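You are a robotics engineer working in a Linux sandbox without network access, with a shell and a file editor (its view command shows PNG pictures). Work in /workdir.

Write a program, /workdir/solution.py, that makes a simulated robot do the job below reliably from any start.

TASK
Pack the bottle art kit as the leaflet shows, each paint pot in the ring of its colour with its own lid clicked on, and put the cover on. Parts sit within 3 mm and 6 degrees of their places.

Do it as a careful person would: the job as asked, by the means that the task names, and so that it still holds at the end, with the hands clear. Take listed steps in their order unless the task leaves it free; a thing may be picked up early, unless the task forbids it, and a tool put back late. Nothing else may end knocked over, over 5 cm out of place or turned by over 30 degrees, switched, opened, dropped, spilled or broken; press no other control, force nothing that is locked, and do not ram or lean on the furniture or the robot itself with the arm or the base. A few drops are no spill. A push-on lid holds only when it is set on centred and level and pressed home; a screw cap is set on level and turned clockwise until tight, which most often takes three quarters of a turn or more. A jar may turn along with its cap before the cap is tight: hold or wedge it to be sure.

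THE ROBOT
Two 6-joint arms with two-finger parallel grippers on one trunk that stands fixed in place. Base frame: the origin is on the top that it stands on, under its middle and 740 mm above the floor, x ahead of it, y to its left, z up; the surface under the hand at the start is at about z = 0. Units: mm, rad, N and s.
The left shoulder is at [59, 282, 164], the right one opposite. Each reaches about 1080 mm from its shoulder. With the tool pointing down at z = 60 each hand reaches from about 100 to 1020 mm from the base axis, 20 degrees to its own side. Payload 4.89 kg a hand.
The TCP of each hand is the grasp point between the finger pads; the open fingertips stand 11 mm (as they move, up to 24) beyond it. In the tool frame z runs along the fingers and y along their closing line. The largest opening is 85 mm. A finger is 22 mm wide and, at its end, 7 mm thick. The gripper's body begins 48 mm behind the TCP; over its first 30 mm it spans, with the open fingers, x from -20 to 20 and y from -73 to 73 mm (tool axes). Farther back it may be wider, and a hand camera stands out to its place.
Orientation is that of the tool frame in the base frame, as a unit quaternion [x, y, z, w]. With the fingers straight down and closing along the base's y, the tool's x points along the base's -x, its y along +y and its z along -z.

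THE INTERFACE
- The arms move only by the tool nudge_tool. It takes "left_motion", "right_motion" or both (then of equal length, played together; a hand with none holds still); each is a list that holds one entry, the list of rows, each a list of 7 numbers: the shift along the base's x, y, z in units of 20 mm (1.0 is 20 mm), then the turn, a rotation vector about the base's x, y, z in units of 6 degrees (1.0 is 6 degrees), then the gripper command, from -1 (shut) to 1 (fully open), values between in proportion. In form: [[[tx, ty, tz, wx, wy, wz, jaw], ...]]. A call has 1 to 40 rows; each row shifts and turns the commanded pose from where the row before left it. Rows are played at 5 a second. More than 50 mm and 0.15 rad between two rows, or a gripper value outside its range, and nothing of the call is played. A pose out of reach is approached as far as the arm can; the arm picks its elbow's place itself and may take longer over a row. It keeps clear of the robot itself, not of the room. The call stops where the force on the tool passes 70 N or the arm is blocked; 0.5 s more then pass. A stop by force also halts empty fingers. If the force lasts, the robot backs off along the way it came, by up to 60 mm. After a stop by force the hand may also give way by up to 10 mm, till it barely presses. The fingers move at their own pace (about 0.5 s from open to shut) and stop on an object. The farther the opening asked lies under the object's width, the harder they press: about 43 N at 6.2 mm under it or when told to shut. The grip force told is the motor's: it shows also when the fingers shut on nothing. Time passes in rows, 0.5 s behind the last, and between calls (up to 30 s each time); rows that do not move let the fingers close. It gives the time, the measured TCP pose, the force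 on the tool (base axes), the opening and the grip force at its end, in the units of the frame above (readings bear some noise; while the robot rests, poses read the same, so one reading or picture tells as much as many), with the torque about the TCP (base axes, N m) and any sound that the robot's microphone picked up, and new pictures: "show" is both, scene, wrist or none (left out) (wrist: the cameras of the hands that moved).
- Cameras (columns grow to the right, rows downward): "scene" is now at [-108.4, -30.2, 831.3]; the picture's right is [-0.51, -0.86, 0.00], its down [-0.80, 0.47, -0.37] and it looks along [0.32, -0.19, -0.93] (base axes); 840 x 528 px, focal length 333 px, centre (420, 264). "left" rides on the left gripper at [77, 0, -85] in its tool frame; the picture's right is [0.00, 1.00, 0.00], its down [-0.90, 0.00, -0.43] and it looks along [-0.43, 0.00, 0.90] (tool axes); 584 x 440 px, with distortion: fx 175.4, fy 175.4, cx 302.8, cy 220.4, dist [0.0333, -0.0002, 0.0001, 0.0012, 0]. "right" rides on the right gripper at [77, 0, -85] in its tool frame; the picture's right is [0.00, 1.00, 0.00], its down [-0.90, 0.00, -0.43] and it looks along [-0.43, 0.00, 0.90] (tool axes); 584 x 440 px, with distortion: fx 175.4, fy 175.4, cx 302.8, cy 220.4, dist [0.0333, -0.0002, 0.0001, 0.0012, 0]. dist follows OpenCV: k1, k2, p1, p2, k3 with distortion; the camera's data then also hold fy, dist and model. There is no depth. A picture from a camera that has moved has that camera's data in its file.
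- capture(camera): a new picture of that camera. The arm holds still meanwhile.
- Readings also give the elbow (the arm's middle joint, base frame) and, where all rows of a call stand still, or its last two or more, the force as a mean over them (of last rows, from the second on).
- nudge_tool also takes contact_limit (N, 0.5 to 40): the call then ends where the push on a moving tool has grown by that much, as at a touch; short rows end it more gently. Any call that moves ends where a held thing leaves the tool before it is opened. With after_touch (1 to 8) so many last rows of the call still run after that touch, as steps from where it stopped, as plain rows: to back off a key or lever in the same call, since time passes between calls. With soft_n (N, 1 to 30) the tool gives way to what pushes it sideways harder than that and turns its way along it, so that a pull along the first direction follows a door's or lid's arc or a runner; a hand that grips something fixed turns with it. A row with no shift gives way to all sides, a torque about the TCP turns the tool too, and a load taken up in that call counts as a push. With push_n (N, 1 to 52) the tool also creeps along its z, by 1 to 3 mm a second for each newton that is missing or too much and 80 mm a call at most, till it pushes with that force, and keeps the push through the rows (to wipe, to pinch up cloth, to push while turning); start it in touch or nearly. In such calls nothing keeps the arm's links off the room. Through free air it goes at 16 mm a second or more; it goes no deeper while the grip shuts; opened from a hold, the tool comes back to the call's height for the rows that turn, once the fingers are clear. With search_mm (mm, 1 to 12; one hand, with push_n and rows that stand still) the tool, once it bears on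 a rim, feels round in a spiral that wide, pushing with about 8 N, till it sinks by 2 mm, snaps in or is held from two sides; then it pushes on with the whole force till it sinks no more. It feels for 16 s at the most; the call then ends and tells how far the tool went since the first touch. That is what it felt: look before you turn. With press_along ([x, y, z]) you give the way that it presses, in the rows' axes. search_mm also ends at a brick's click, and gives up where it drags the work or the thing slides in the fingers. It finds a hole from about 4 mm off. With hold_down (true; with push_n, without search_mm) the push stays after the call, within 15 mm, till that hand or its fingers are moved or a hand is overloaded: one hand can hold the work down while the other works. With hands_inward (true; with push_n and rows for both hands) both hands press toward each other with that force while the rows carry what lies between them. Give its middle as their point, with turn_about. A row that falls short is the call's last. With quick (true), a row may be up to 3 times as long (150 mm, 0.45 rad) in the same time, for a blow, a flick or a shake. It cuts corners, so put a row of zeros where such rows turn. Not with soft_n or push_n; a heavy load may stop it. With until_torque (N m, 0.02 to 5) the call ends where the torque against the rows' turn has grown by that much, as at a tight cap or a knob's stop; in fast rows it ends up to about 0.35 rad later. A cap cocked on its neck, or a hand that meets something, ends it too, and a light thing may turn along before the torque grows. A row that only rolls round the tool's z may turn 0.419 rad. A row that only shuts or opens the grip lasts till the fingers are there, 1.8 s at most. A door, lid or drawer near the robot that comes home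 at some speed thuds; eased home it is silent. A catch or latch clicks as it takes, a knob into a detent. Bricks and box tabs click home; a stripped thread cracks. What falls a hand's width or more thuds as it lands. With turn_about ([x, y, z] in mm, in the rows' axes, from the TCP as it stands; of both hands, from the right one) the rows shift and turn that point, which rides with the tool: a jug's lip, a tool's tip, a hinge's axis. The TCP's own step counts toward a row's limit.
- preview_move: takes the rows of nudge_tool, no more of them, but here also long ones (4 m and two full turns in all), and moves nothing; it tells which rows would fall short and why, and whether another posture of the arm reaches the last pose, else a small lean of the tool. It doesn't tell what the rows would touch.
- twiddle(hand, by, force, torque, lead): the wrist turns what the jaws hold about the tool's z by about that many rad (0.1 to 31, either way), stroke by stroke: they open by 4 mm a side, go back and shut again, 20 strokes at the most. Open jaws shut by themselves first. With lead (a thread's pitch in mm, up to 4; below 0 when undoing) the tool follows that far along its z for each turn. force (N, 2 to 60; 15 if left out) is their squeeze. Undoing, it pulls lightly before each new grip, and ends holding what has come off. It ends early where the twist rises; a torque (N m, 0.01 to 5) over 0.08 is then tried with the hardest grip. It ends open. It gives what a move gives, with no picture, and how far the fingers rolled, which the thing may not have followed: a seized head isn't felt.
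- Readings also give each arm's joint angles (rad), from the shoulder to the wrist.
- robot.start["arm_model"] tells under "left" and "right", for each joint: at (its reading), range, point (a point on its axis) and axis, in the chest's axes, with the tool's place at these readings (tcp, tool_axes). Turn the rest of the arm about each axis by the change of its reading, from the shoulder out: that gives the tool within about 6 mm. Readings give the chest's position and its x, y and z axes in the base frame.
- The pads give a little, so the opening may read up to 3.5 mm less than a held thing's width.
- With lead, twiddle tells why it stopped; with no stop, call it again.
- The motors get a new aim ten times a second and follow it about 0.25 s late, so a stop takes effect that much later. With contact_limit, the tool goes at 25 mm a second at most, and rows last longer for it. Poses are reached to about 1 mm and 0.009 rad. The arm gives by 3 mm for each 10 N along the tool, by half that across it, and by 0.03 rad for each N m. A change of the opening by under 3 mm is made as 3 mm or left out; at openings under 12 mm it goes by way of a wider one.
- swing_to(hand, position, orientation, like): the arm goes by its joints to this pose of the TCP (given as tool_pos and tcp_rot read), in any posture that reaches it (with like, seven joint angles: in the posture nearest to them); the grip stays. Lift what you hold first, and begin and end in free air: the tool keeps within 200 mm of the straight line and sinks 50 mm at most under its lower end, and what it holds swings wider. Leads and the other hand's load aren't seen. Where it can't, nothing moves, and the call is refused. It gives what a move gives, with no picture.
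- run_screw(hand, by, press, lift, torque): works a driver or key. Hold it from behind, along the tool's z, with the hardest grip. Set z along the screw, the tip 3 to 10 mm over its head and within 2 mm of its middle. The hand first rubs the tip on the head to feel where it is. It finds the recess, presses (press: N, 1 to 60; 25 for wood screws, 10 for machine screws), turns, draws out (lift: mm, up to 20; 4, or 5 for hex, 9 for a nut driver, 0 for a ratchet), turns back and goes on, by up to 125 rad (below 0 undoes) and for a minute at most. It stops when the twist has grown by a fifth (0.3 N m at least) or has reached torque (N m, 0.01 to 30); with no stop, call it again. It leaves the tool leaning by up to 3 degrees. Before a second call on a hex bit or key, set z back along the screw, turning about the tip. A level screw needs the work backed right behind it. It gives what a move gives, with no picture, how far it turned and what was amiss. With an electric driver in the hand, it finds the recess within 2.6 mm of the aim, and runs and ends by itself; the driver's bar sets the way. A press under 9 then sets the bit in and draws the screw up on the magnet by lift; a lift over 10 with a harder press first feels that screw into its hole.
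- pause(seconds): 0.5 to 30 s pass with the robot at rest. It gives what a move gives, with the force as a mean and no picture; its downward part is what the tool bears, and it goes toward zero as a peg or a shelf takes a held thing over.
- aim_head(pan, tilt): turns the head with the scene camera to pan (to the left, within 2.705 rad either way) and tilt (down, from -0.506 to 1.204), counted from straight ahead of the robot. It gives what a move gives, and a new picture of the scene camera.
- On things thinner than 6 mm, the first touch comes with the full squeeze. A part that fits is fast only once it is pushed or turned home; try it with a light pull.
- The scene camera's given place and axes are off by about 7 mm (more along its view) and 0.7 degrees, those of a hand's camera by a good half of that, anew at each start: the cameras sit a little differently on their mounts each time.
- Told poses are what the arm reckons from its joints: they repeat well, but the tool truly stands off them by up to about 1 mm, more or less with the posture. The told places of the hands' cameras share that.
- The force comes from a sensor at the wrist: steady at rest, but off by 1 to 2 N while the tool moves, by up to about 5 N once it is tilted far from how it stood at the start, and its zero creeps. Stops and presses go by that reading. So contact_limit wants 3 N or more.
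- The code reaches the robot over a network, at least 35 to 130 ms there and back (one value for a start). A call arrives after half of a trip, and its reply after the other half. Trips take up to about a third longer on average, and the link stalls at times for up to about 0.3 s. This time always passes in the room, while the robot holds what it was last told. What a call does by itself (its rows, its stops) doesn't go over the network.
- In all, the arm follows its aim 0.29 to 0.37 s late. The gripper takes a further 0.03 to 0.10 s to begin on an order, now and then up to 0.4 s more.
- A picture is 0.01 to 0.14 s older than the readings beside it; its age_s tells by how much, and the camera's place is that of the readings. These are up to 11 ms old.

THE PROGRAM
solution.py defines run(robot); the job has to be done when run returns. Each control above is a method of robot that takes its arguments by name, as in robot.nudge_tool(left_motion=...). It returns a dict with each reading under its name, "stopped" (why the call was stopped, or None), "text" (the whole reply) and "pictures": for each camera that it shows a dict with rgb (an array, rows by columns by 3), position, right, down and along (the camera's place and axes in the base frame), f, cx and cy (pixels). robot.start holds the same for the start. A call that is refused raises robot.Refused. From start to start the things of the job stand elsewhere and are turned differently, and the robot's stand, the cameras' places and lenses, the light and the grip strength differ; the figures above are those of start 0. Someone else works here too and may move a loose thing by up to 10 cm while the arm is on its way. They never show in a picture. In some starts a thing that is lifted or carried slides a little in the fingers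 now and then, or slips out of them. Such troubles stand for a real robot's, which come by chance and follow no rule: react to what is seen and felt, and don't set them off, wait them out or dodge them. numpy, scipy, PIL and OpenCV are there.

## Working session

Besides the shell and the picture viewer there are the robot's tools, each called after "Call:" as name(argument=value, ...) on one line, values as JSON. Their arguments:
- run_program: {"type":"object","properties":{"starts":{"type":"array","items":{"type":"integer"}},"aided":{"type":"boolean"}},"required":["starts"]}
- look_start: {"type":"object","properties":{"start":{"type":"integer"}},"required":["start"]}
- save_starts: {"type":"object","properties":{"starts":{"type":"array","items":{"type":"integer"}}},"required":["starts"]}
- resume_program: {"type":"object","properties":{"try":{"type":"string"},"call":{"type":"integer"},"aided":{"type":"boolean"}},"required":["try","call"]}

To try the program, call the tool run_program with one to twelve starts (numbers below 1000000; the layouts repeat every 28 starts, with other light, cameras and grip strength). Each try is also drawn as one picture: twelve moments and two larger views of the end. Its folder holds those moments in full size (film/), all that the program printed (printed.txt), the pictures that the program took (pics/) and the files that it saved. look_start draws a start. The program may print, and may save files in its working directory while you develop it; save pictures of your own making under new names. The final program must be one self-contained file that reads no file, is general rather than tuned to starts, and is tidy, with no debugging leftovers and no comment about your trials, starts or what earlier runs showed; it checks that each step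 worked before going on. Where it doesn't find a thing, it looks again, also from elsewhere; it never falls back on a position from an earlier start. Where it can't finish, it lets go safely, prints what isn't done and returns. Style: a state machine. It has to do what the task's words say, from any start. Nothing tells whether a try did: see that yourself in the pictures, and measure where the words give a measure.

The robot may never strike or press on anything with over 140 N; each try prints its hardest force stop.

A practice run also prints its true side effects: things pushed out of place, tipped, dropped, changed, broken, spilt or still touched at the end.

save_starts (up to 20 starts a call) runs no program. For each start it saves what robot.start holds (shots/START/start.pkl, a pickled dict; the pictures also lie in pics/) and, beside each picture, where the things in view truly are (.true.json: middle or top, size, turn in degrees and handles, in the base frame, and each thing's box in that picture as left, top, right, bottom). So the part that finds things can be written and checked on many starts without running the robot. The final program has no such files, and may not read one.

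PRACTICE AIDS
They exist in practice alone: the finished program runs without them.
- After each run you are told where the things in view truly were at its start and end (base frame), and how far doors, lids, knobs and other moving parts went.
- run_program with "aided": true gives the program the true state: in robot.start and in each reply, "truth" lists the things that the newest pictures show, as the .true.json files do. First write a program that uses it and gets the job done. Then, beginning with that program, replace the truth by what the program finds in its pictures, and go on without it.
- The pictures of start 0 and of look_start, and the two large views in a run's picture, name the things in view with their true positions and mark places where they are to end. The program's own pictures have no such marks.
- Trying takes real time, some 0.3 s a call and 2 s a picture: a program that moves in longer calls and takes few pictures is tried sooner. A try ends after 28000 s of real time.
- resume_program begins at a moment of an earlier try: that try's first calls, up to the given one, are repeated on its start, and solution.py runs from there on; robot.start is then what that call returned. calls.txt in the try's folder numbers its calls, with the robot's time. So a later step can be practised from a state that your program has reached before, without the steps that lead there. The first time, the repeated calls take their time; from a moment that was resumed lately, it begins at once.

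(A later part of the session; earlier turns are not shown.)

View /workdir/pics/m0.png

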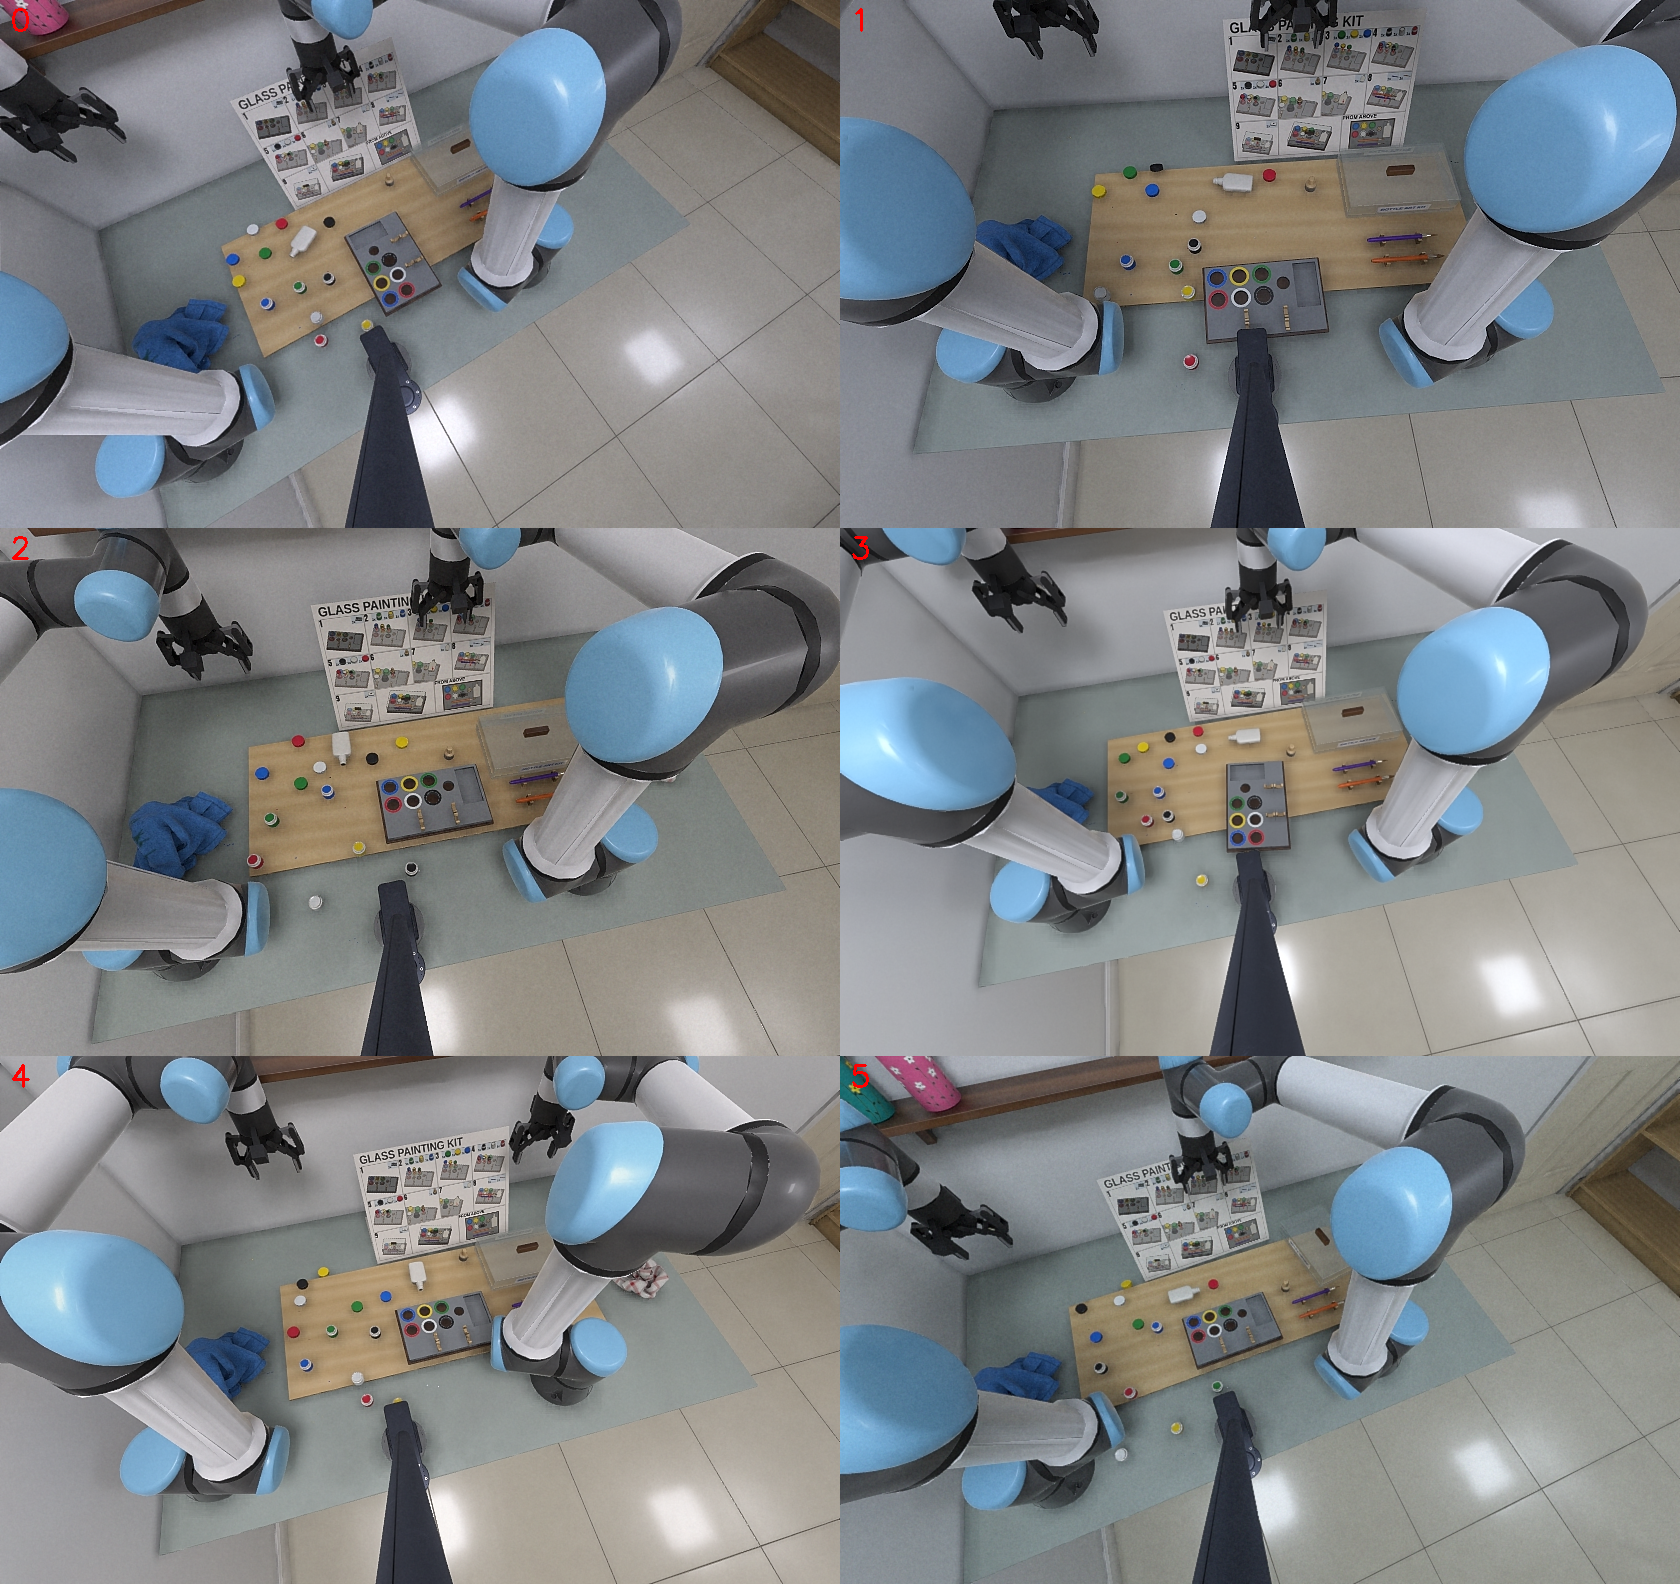

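View /workdir/pics/m1.png

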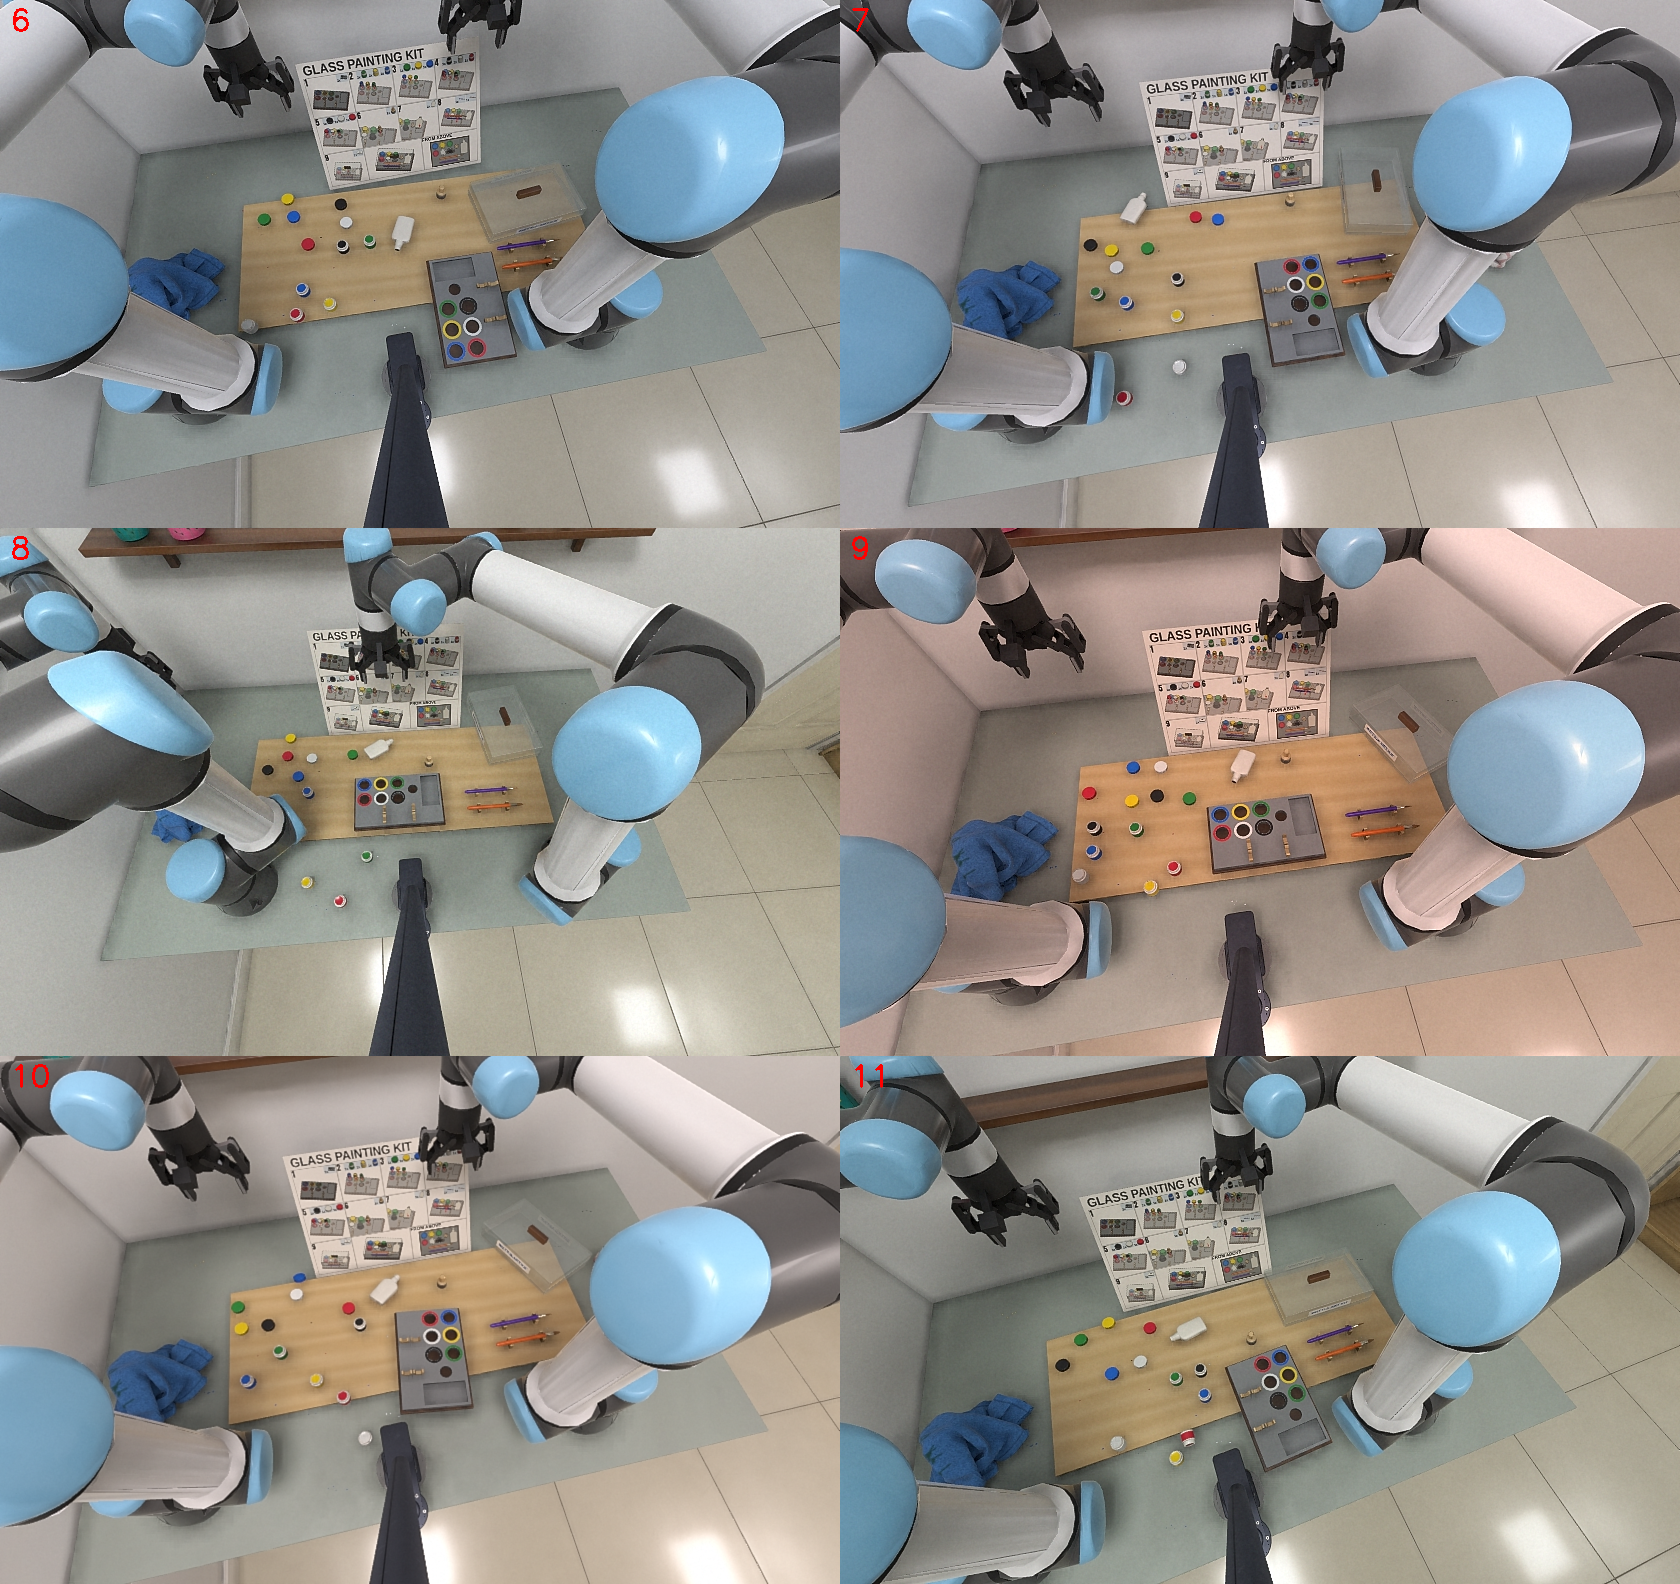

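View /workdir/pics/m3.png

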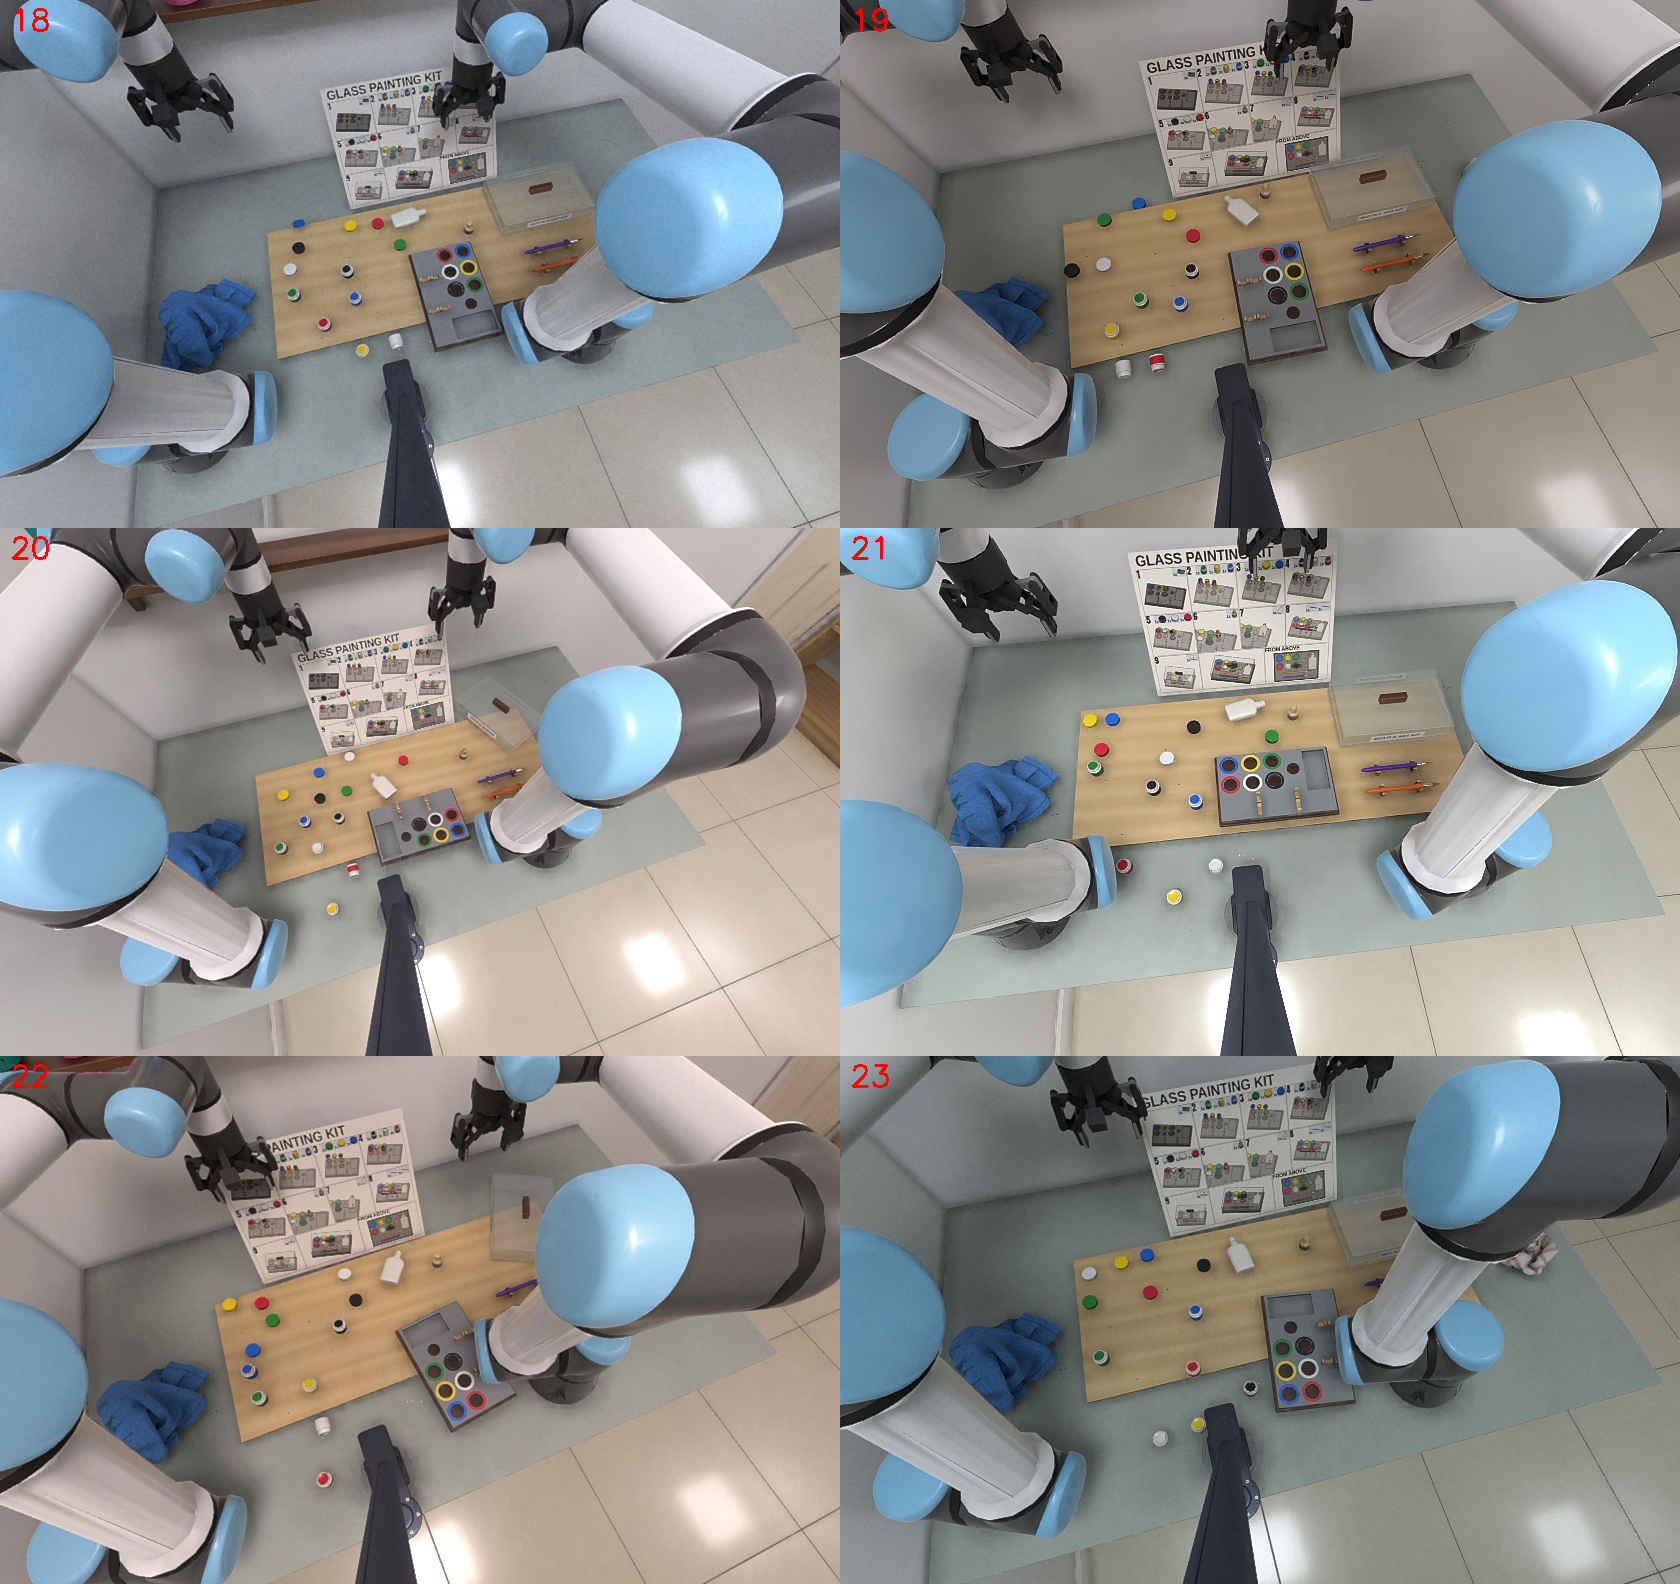

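```bash
cd /workdir; cat > xlib.py <<'E'
import numpy as np, pickle, json
from scipy.spatial.transform import Rotation as Rot
DOWN=np.array([[-1.,0,0],[0,1,0],[0,0,-1]])
def Rz(a): return Rot.from_euler('z',a,degrees=True).as_matrix()
def Ry(a): return Rot.from_euler('y',a,degrees=True).as_matrix()
def Rx(a): return Rot.from_euler('x',a,degrees=True).as_matrix()
class B:
    def __init__(s,robot):
        s.r=robot; s.last=robot.start; s.jaw={'left':1,'right':1}; s.log=[]
    def pose(s,h):
        return np.array(s.last[h+'_tool_pos'],float), Rot.from_quat(s.last[h+'_tcp_rot']).as_matrix()
    def go(s,h,p=None,R=None,jaw=None,step=40,astep=0.13,**kw):
        p0,R0=s.pose(h)
        p=p0 if p is None else np.array(p,float); R=R0 if R is None else R
        if jaw is not None: s.jaw[h]=jaw
        w=Rot.from_matrix(R@R0.T).as_rotvec(); d=p-p0
        n=int(max(1,np.ceil(np.linalg.norm(d)/step),np.ceil(np.linalg.norm(w)/astep)))
        row=[*map(float,d/n/20),*map(float,np.degrees(w)/n/6),float(s.jaw[h])]
        while n>0:
            k=min(n,40); n-=k
            s.last=s.r.nudge_tool(**{h+'_motion':[[row]*k]},**kw)
            if s.last['stopped']: print('STOP',s.last['text']); break
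        q,Q=s.pose(h)
        print(h,'goal',np.round(p,1),'err',np.round(q-p,1),np.round(np.degrees(Rot.from_matrix(Q@R.T).as_rotvec()),1),'q',s.last[h+'_joint angles'],'F',s.last[h+'_ft_force'],'w',s.last[h+'_gripper_width'],s.last[h+'_finger_force'])
        return s.last
    def snap(s,c):
        r=s.r.capture(camera=c)
        s.log.append(dict(cam=c,pic=r['pictures'][c],read={k:v for k,v in s.last.items() if k!='pictures'},reply={k:v for k,v in r.items() if k!='pictures'}))
        return r
    def save(s,n='log.pkl'): pickle.dump(s.log,open(n,'wb'))
E
cat > body.py <<'E'
def run(robot):
    b=B(robot)
    print(json.dumps(robot.start.get('truth')))
    h='right'
    n=np.array([-0.84,0,0.54]); bot=np.array([513,-128,0.]); up=np.array([0.54,0,0.84])
    R=Ry(-50)@DOWN
    b.go(h,[450,-200,300],R)
    for v in (240,150,70):
        for y in (140,0,-140):
            c=bot+up*v+np.array([0,y,0])+n*140
            p=c-R@np.array([77,0,-85])
            b.go(h,p,R); r=b.snap(h)
    print(r['text']); print([k for k in r])
    b.go(h,[400,-200,250],DOWN)
    for p in ([300,-128,150],[280,-70,100],[280,-190,100],[290,-398,120],[400,-406,160],[420,-194,90],[480,68,70],[370,113,80]):
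        b.go(h,p,DOWN); r=b.snap(h)
        print(json.dumps(r.get('truth')))
    b.save()
E
cat xlib.py body.py > solution.py
```

```text
(no output)
```

Call:
run_program(starts=[2], aided=true)

```text
start 2: the program ran to its end; ended at 38 s after 36 calls; force stops 0; side effects: none; picture: runs/004_start2/film.png
truly, at the start (base frame, mm): kit case middle [262.0, -128.0, 26.0], turned -90.0 degrees; blue kit pot middle [332.0, 113.0, 24.0], turned -46.0 degrees; yellow kit pot middle [179.0, 58.0, 24.0], turned -113.0 degrees; green kit pot middle [285.0, 245.0, 24.0], turned -173.0 degrees; red kit pot middle [194.0, 283.0, 24.0], turned 140.0 degrees; white kit pot middle [83.0, 163.0, 15.0], turned 161.0 degrees; black kit pot middle [114.0, -47.0, 15.0], turned 25.0 degrees; practice bottle middle [449.0, 68.0, 19.0], turned 88.0 degrees; sponge dauber middle [382.0, -194.0, 29.0], turned 163.0 degrees; orange kit brush middle [222.0, -398.0, 24.0], turned -90.0 degrees; purple kit brush middle [272.0, -398.0, 24.0], turned -90.0 degrees; clear kit cover middle [373.0, -406.0, 45.0], turned 89.0 degrees; blue kit pot lid middle [418.0, 267.0, 14.0], turned -135.0 degrees; yellow kit pot lid middle [441.0, -84.0, 14.0], turned -25.0 degrees; green kit pot lid middle [372.0, 176.0, 14.0], turned -20.0 degrees; red kit pot lid middle [496.0, 175.0, 14.0], turned 163.0 degrees
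truly, at the end (base frame, mm): kit case middle [262.0, -128.0, 26.0], turned -90.0 degrees; blue kit pot middle [332.0, 113.0, 24.0], turned -46.0 degrees; yellow kit pot middle [179.0, 58.0, 24.0], turned -113.0 degrees; green kit pot middle [285.0, 245.0, 24.0], turned -173.0 degrees; red kit pot middle [194.0, 283.0, 24.0], turned 140.0 degrees; white kit pot middle [83.0, 163.0, 15.0], turned 161.0 degrees; black kit pot middle [114.0, -47.0, 15.0], turned 25.0 degrees; practice bottle middle [449.0, 68.0, 19.0], turned 88.0 degrees; sponge dauber middle [382.0, -194.0, 29.0], turned 163.0 degrees; clear kit cover middle [373.0, -406.0, 45.0], turned 89.0 degrees; blue kit pot lid middle [418.0, 267.0, 14.0], turned -135.0 degrees; yellow kit pot lid middle [441.0, -84.0, 14.0], turned -25.0 degrees; green kit pot lid middle [372.0, 176.0, 14.0], turned -20.0 degrees; red kit pot lid middle [496.0, 175.0, 14.0], turned 163.0 degrees; white kit pot lid middle [407.0, 127.0, 14.0], turned 1.0 degrees; black kit pot lid middle [408.0, -3.0, 14.0], turned 159.0 degrees
[496.0, 175.0, 14.0], "size": [31.0, 31.0, 11.0], "yaw": 163.0, "tilt": 0, "foot_top_z": [9.0, 20.0]}]
right goal [370. 113.  80.] err [-0.3 -0.2 -0.2] [ 0.1 -0.3  0. ] q [0.826, 0.44, 0.0, 1.749, 2.194, 1.573, 0.826] F [-0.6, 0.6, 0.3] w 85.1 0.0
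[{"name": "kit case", "centre": [262.0, -128.0, 26.0], "size": [252.0, 162.0, 34.0], "yaw": -90.0, "tilt": 0, "foot_top_z": [9.0, 43.0]}, {"name": "blue kit pot", "centre": [332.0, 113.0, 24.0], "size": [28.0, 28.0, 30.0], "yaw": -46.0, "tilt": 0, "foot_top_z": [9.0, 39.0]}, {"name": "yellow kit pot", "centre": [179.0, 58.0, 24.0], "size": [28.0, 28.0, 30.0], "yaw": -113.0, "tilt": 0, "foot_top_z": [9.0, 39.0]}, {"name": "green kit pot", "centre": [285.0, 245.0, 24.0], "size": [28.0, 28.0, 30.0], "yaw": -173.0, "tilt": 0, "foot_top_z": [9.0, 39.0]}, {"name": "red kit pot", "centre": [194.0, 283.0, 24.0], "size": [28.0, 28.0, 30.0], "yaw": 140.0, "tilt": 0, "foot_top_z": [9.0, 39.0]}, {"name": "white kit pot", "centre": [83.0, 163.0, 15.0], "size": [28.0, 28.0, 30.0], "yaw": 161.0, "tilt": 0, "foot_top_z": [0.0, 30.0]}, {"name": "black kit pot", "centre": [114.0, -47.0, 15.0], "size": [28.0, 28.0, 30.0], "yaw": 25.0, "tilt": 0, "foot_top_z": [0.0, 30.0]}, {"name": "practice bottle", "centre": [449.0, 68.0, 19.0], "size": [46.0, 92.0, 19.0], "yaw": 88.0, "tilt": 0, "foot_top_z": [9.0, 28.0]}, {"name": "sponge dauber", "centre": [382.0, -194.0, 29.0], "size": [26.0, 26.0, 40.0], "yaw": 163.0, "tilt": 0, "foot_top_z": [9.0, 49.0]}, {"name": "orange kit brush", "centre": [222.0, -398.0, 24.0], "size": [159.0, 10.0, 10.0], "yaw": -90.0, "tilt": 9, "foot_top_z": [18.0, 30.0]}, {"name": "purple kit brush", "centre": [272.0, -398.0, 24.0], "size": [159.0, 10.0, 10.0], "yaw": -90.0, "tilt": 9, "foot_top_z": [18.0, 30.0]}, {"name": "clear kit cover", "centre": [373.0, -406.0, 45.0], "size": [249.0, 159.0, 72.0], "yaw": 89.0, "tilt": 0, "foot_top_z": [9.0, 81.0]}, {"name": "blue kit pot lid", "centre": [418.0, 267.0, 14.0], "size": [31.0, 31.0, 11.0], "yaw": -135.0, "tilt": 0, "foot_top_z":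 [9.0, 20.0]}, {"name": "yellow kit pot lid", "centre": [441.0, -84.0, 14.0], "size": [31.0, 31.0, 11.0], "yaw": -25.0, "tilt": 0, "foot_top_z": [9.0, 20.0]}, {"name": "green kit pot lid", "centre": [372.0, 176.0, 14.0], "size": [31.0, 31.0, 11.0], "yaw": -20.0, "tilt": 0, "foot_top_z": [9.0, 20.0]}, {"name": "red kit pot lid", "centre": [496.0, 175.0, 14.0], "size": [31.0, 31.0, 11.0], "yaw": 163.0, "tilt": 0, "foot_top_z": [9.0, 20.0]}]
```

```bash
cd /workdir; ls runs/004_start2 runs/004_start2/pics; cut -c1-260 runs/004_start2/printed.txt | head -70; head -5 runs/004_start2/calls.txt | cut -c1-300; python3 - <<'E'
import pickle,cv2,numpy as np
L=pickle.load(open('runs/004_start2/log.pkl','rb'))
ims=[l['pic']['rgb'][::-1,::-1,::-1] for l in L[:9]]
cv2.imwrite('pics/a.png',np.vstack([np.hstack(ims[i:i+3]) for i in (0,3,6)]))
ims=[l['pic']['rgb'][:,:,::-1] for l in L[9:]]; ims.append(ims[0]*0)
cv2.imwrite('pics/b.png',np.vstack([np.hstack(ims[i:i+3]) for i in (0,3,6)]))
E
```

```text
runs/004_start2:
calls.txt
film
film.png
log.pkl
pics
printed.txt
solution.py

runs/004_start2/pics:
000_left.json
000_left.png
000_right.json
000_right.png
000_scene.json
000_scene.png
004_right.json
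004_right.png
006_right.json
006_right.png
008_right.json
008_right.png
011_right.json
011_right.png
013_right.json
013_right.png
015_right.json
015_right.png
018_right.json
018_right.png
020_right.json
020_right.png
022_right.json
022_right.png
026_right.json
026_right.png
028_right.json
028_right.png
031_right.json
031_right.png
033_right.json
033_right.png
035_right.json
035_right.png
038_right.json
038_right.png
040_right.json
040_right.png
042_right.json
042_right.png
[{"name": "kit case", "centre": [262.0, -128.0, 26.0], "size": [252.0, 162.0, 34.0], "yaw": -90.0, "tilt": 0, "foot_top_z": [9.0, 43.0]}, {"name": "blue kit pot", "centre": [332.0, 113.0, 24.0], "size": [28.0, 28.0, 30.0], "yaw": -46.0, "tilt": 0, "foot_top_z"
right goal [ 450. -200.  300.] err [ 0.4  0.3 -0.4] [0.2 0.1 0.1] q [0.356, -0.347, 0.0, 2.402, 2.894, 1.838, 0.237] F [0.0, 1.4, -0.4] w 85.1 0.0
right goal [639.6  12.  281.5] err [ 0.3 -1.   0.6] [ 0.  -0.2  0. ] q [0.599, 0.375, 0.0, 1.709, 2.862, 2.018, 0.414] F [-0.4, 0.9, 0.2] w 85.1 0.1
right goal [ 639.6 -128.   281.5] err [-0.1  1.3  0.4] [ 0.  -0.2  0. ] q [0.363, 0.19, 0.0, 1.972, 3.002, 1.847, 0.239] F [-0.2, 0.8, -0.2] w 85.1 0.1
right goal [ 639.6 -268.   281.5] err [ 0.1 -0.6 -0.2] [-0.2  0.3  0.3] q [0.044, 0.04, 0.0, 2.147, 3.054, 1.604, 0.023] F [0.0, 1.5, -0.8] w 85.1 0.0
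right goal [591.   12.  205.9] err [-0.9  0.7 -0. ] [-0.3 -0.1 -0.2] q [0.656, 0.417, 0.0, 1.88, 3.051, 2.065, 0.461] F [0.0, 0.8, 0.0] w 85.1 0.0
right goal [ 591.  -128.   205.9] err [ 0.6 -0.9  0.1] [0.2 0.2 0.1] q [0.396, 0.236, 0.0, 2.162, 3.229, 1.866, 0.265] F [-0.3, 2.0, -0.3] w 85.1 0.1
right goal [ 591.  -268.   205.9] err [0.1 0.3 0.2] [ 0.1 -0.3  0. ] q [0.051, 0.094, 0.0, 2.361, 3.332, 1.609, 0.033] F [0.4, 1.3, 0.0] w 85.1 0.1
right goal [547.8  12.  138.7] err [0.2 0.8 0.6] [-0.2  0.2 -0.5] q [0.707, 0.487, 0.0, 1.998, 3.215, 2.096, 0.51] F [-0.5, 0.4, 0.3] w 85.1 0.2
right goal [ 547.8 -128.   138.7] err [ 0.3 -0.6 -0.4] [0.2 0.1 0.5] q [0.438, 0.339, 0.0, 2.302, 3.464, 1.895, 0.29] F [-0.4, 1.7, -0.4] w 85.1 0.1
right goal [ 547.8 -268.   138.7] err [ 0.3 -0.1 -0.2] [ 0.  -0.4  0. ] q [0.059, 0.227, 0.0, 2.52, 3.627, 1.616, 0.037] F [-0.5, 1.3, -0.2] w 85.1 0.0
taken
['stopped', 'text', 'taken', 'truth', 'pictures']
right goal [ 400. -200.  250.] err [-1.1 -0.4 -1.2] [-0.3  0.1 -0.1] q [0.239, -0.237, 0.0, 2.03, 1.789, 1.574, 0.241] F [-0.4, 0.1, -0.2] w 85.1 0.1
right goal [ 300. -128.  150.] err [0.4 0.  1. ] [ 0.1  0.1 -0.1] q [0.518, -0.216, 0.0, 2.281, 2.065, 1.569, 0.52] F [0.4, 0.3, 0.0] w 85.1 0.1
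[{"name": "kit case", "centre": [262.0, -128.0, 26.0], "size": [252.0, 162.0, 34.0], "yaw": -90.0, "tilt": 0, "foot_top_z": [9.0, 43.0]}, {"name": "blue kit pot", "centre": [332.0, 113.0, 24.0], "size": [28.0, 28.0, 30.0], "yaw": -46.0, "tilt": 0, "foot_top_z"
right goal [280. -70. 100.] err [0.5 0.1 0.2] [-0.2  0.1 -0.1] q [0.681, -0.03, 0.0, 2.279, 2.246, 1.573, 0.682] F [-0.6, 0.2, -0.3] w 85.1 0.1
[{"name": "kit case", "centre": [262.0, -128.0, 26.0], "size": [252.0, 162.0, 34.0], "yaw": -90.0, "tilt": 0, "foot_top_z": [9.0, 43.0]}, {"name": "blue kit pot", "centre": [332.0, 113.0, 24.0], "size": [28.0, 28.0, 30.0], "yaw": -46.0, "tilt": 0, "foot_top_z"
right goal [ 280. -190.  100.] err [ 0.   0.6 -0.1] [ 0.3 -0.1  0.1] q [0.372, -0.316, 0.0, 2.503, 2.189, 1.566, 0.368] F [0.0, 0.3, -0.5] w 85.1 0.1
[{"name": "kit case", "centre": [262.0, -128.0, 26.0], "size": [252.0, 162.0, 34.0], "yaw": -90.0, "tilt": 0, "foot_top_z": [9.0, 43.0]}, {"name": "blue kit pot", "centre": [332.0, 113.0, 24.0], "size": [28.0, 28.0, 30.0], "yaw": -46.0, "tilt": 0, "foot_top_z"
right goal [ 290. -398.  120.] err [ 0.  -0.6  0.3] [ 0.  -0.1  0.1] q [-0.527, -0.742, 0.0, 2.611, 1.871, 1.569, -0.529] F [-0.5, 0.5, -0.4] w 85.1 0.0
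[{"name": "kit case", "centre": [262.0, -128.0, 26.0], "size": [252.0, 162.0, 34.0], "yaw": -90.0, "tilt": 0, "foot_top_z": [9.0, 43.0]}, {"name": "blue kit pot", "centre": [332.0, 113.0, 24.0], "size": [28.0, 28.0, 30.0], "yaw": -46.0, "tilt": 0, "foot_top_z"
right goal [ 400. -406.  160.] err [-0.6  0.  -0.9] [-0.2  0.   0.1] q [-0.363, -0.347, 0.0, 2.346, 2.0, 1.573, -0.365] F [-0.4, 0.3, 0.2] w 85.1 0.1
[{"name": "kit case", "centre": [262.0, -128.0, 26.0], "size": [252.0, 162.0, 34.0], "yaw": -90.0, "tilt": 0, "foot_top_z": [9.0, 43.0]}, {"name": "blue kit pot", "centre": [332.0, 113.0, 24.0], "size": [28.0, 28.0, 30.0], "yaw": -46.0, "tilt": 0, "foot_top_z"
right goal [ 420. -194.   90.] err [ 0.4 -0.3  0.6] [0.3 0.  0.1] q [0.236, 0.016, 0.0, 2.269, 2.286, 1.566, 0.236] F [0.1, 0.3, -0.1] w 85.1 0.1
[{"name": "kit case", "centre": [262.0, -128.0, 26.0], "size": [252.0, 162.0, 34.0], "yaw": -90.0, "tilt": 0, "foot_top_z": [9.0, 43.0]}, {"name": "blue kit pot", "centre": [332.0, 113.0, 24.0], "size": [28.0, 28.0, 30.0], "yaw": -46.0, "tilt": 0, "foot_top_z"
right goal [480.  68.  70.] err [-0.8  0.1 -0.6] [-0.5  0.2 -0.5] q [0.653, 0.513, 0.0, 1.66, 2.164, 1.576, 0.66] F [-0.5, 0.4, -0.7] w 85.1 0.1
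[{"name": "kit case", "centre": [262.0, -128.0, 26.0], "size": [252.0, 162.0, 34.0], "yaw": -90.0, "tilt": 0, "foot_top_z": [9.0, 43.0]}, {"name": "blue kit pot", "centre": [332.0, 113.0, 24.0], "size": [28.0, 28.0, 30.0], "yaw": -46.0, "tilt": 0, "foot_top_z"
right goal [370. 113.  80.] err [-0.3 -0.2 -0.2] [ 0.1 -0.3  0. ] q [0.826, 0.44, 0.0, 1.749, 2.194, 1.573, 0.826] F [-0.6, 0.6, 0.3] w 85.1 0.0
[{"name": "kit case", "centre": [262.0, -128.0, 26.0], "size": [252.0, 162.0, 34.0], "yaw": -90.0, "tilt": 0, "foot_top_z": [9.0, 43.0]}, {"name": "blue kit pot", "centre": [332.0, 113.0, 24.0], "size": [28.0, 28.0, 30.0], "yaw": -46.0, "tilt": 0, "foot_top_z"
1 2.0 s nudge_tool
2 5.1 s nudge_tool
3 5.2 s capture
4 7.5 s nudge_tool
5 7.5 s capture
```

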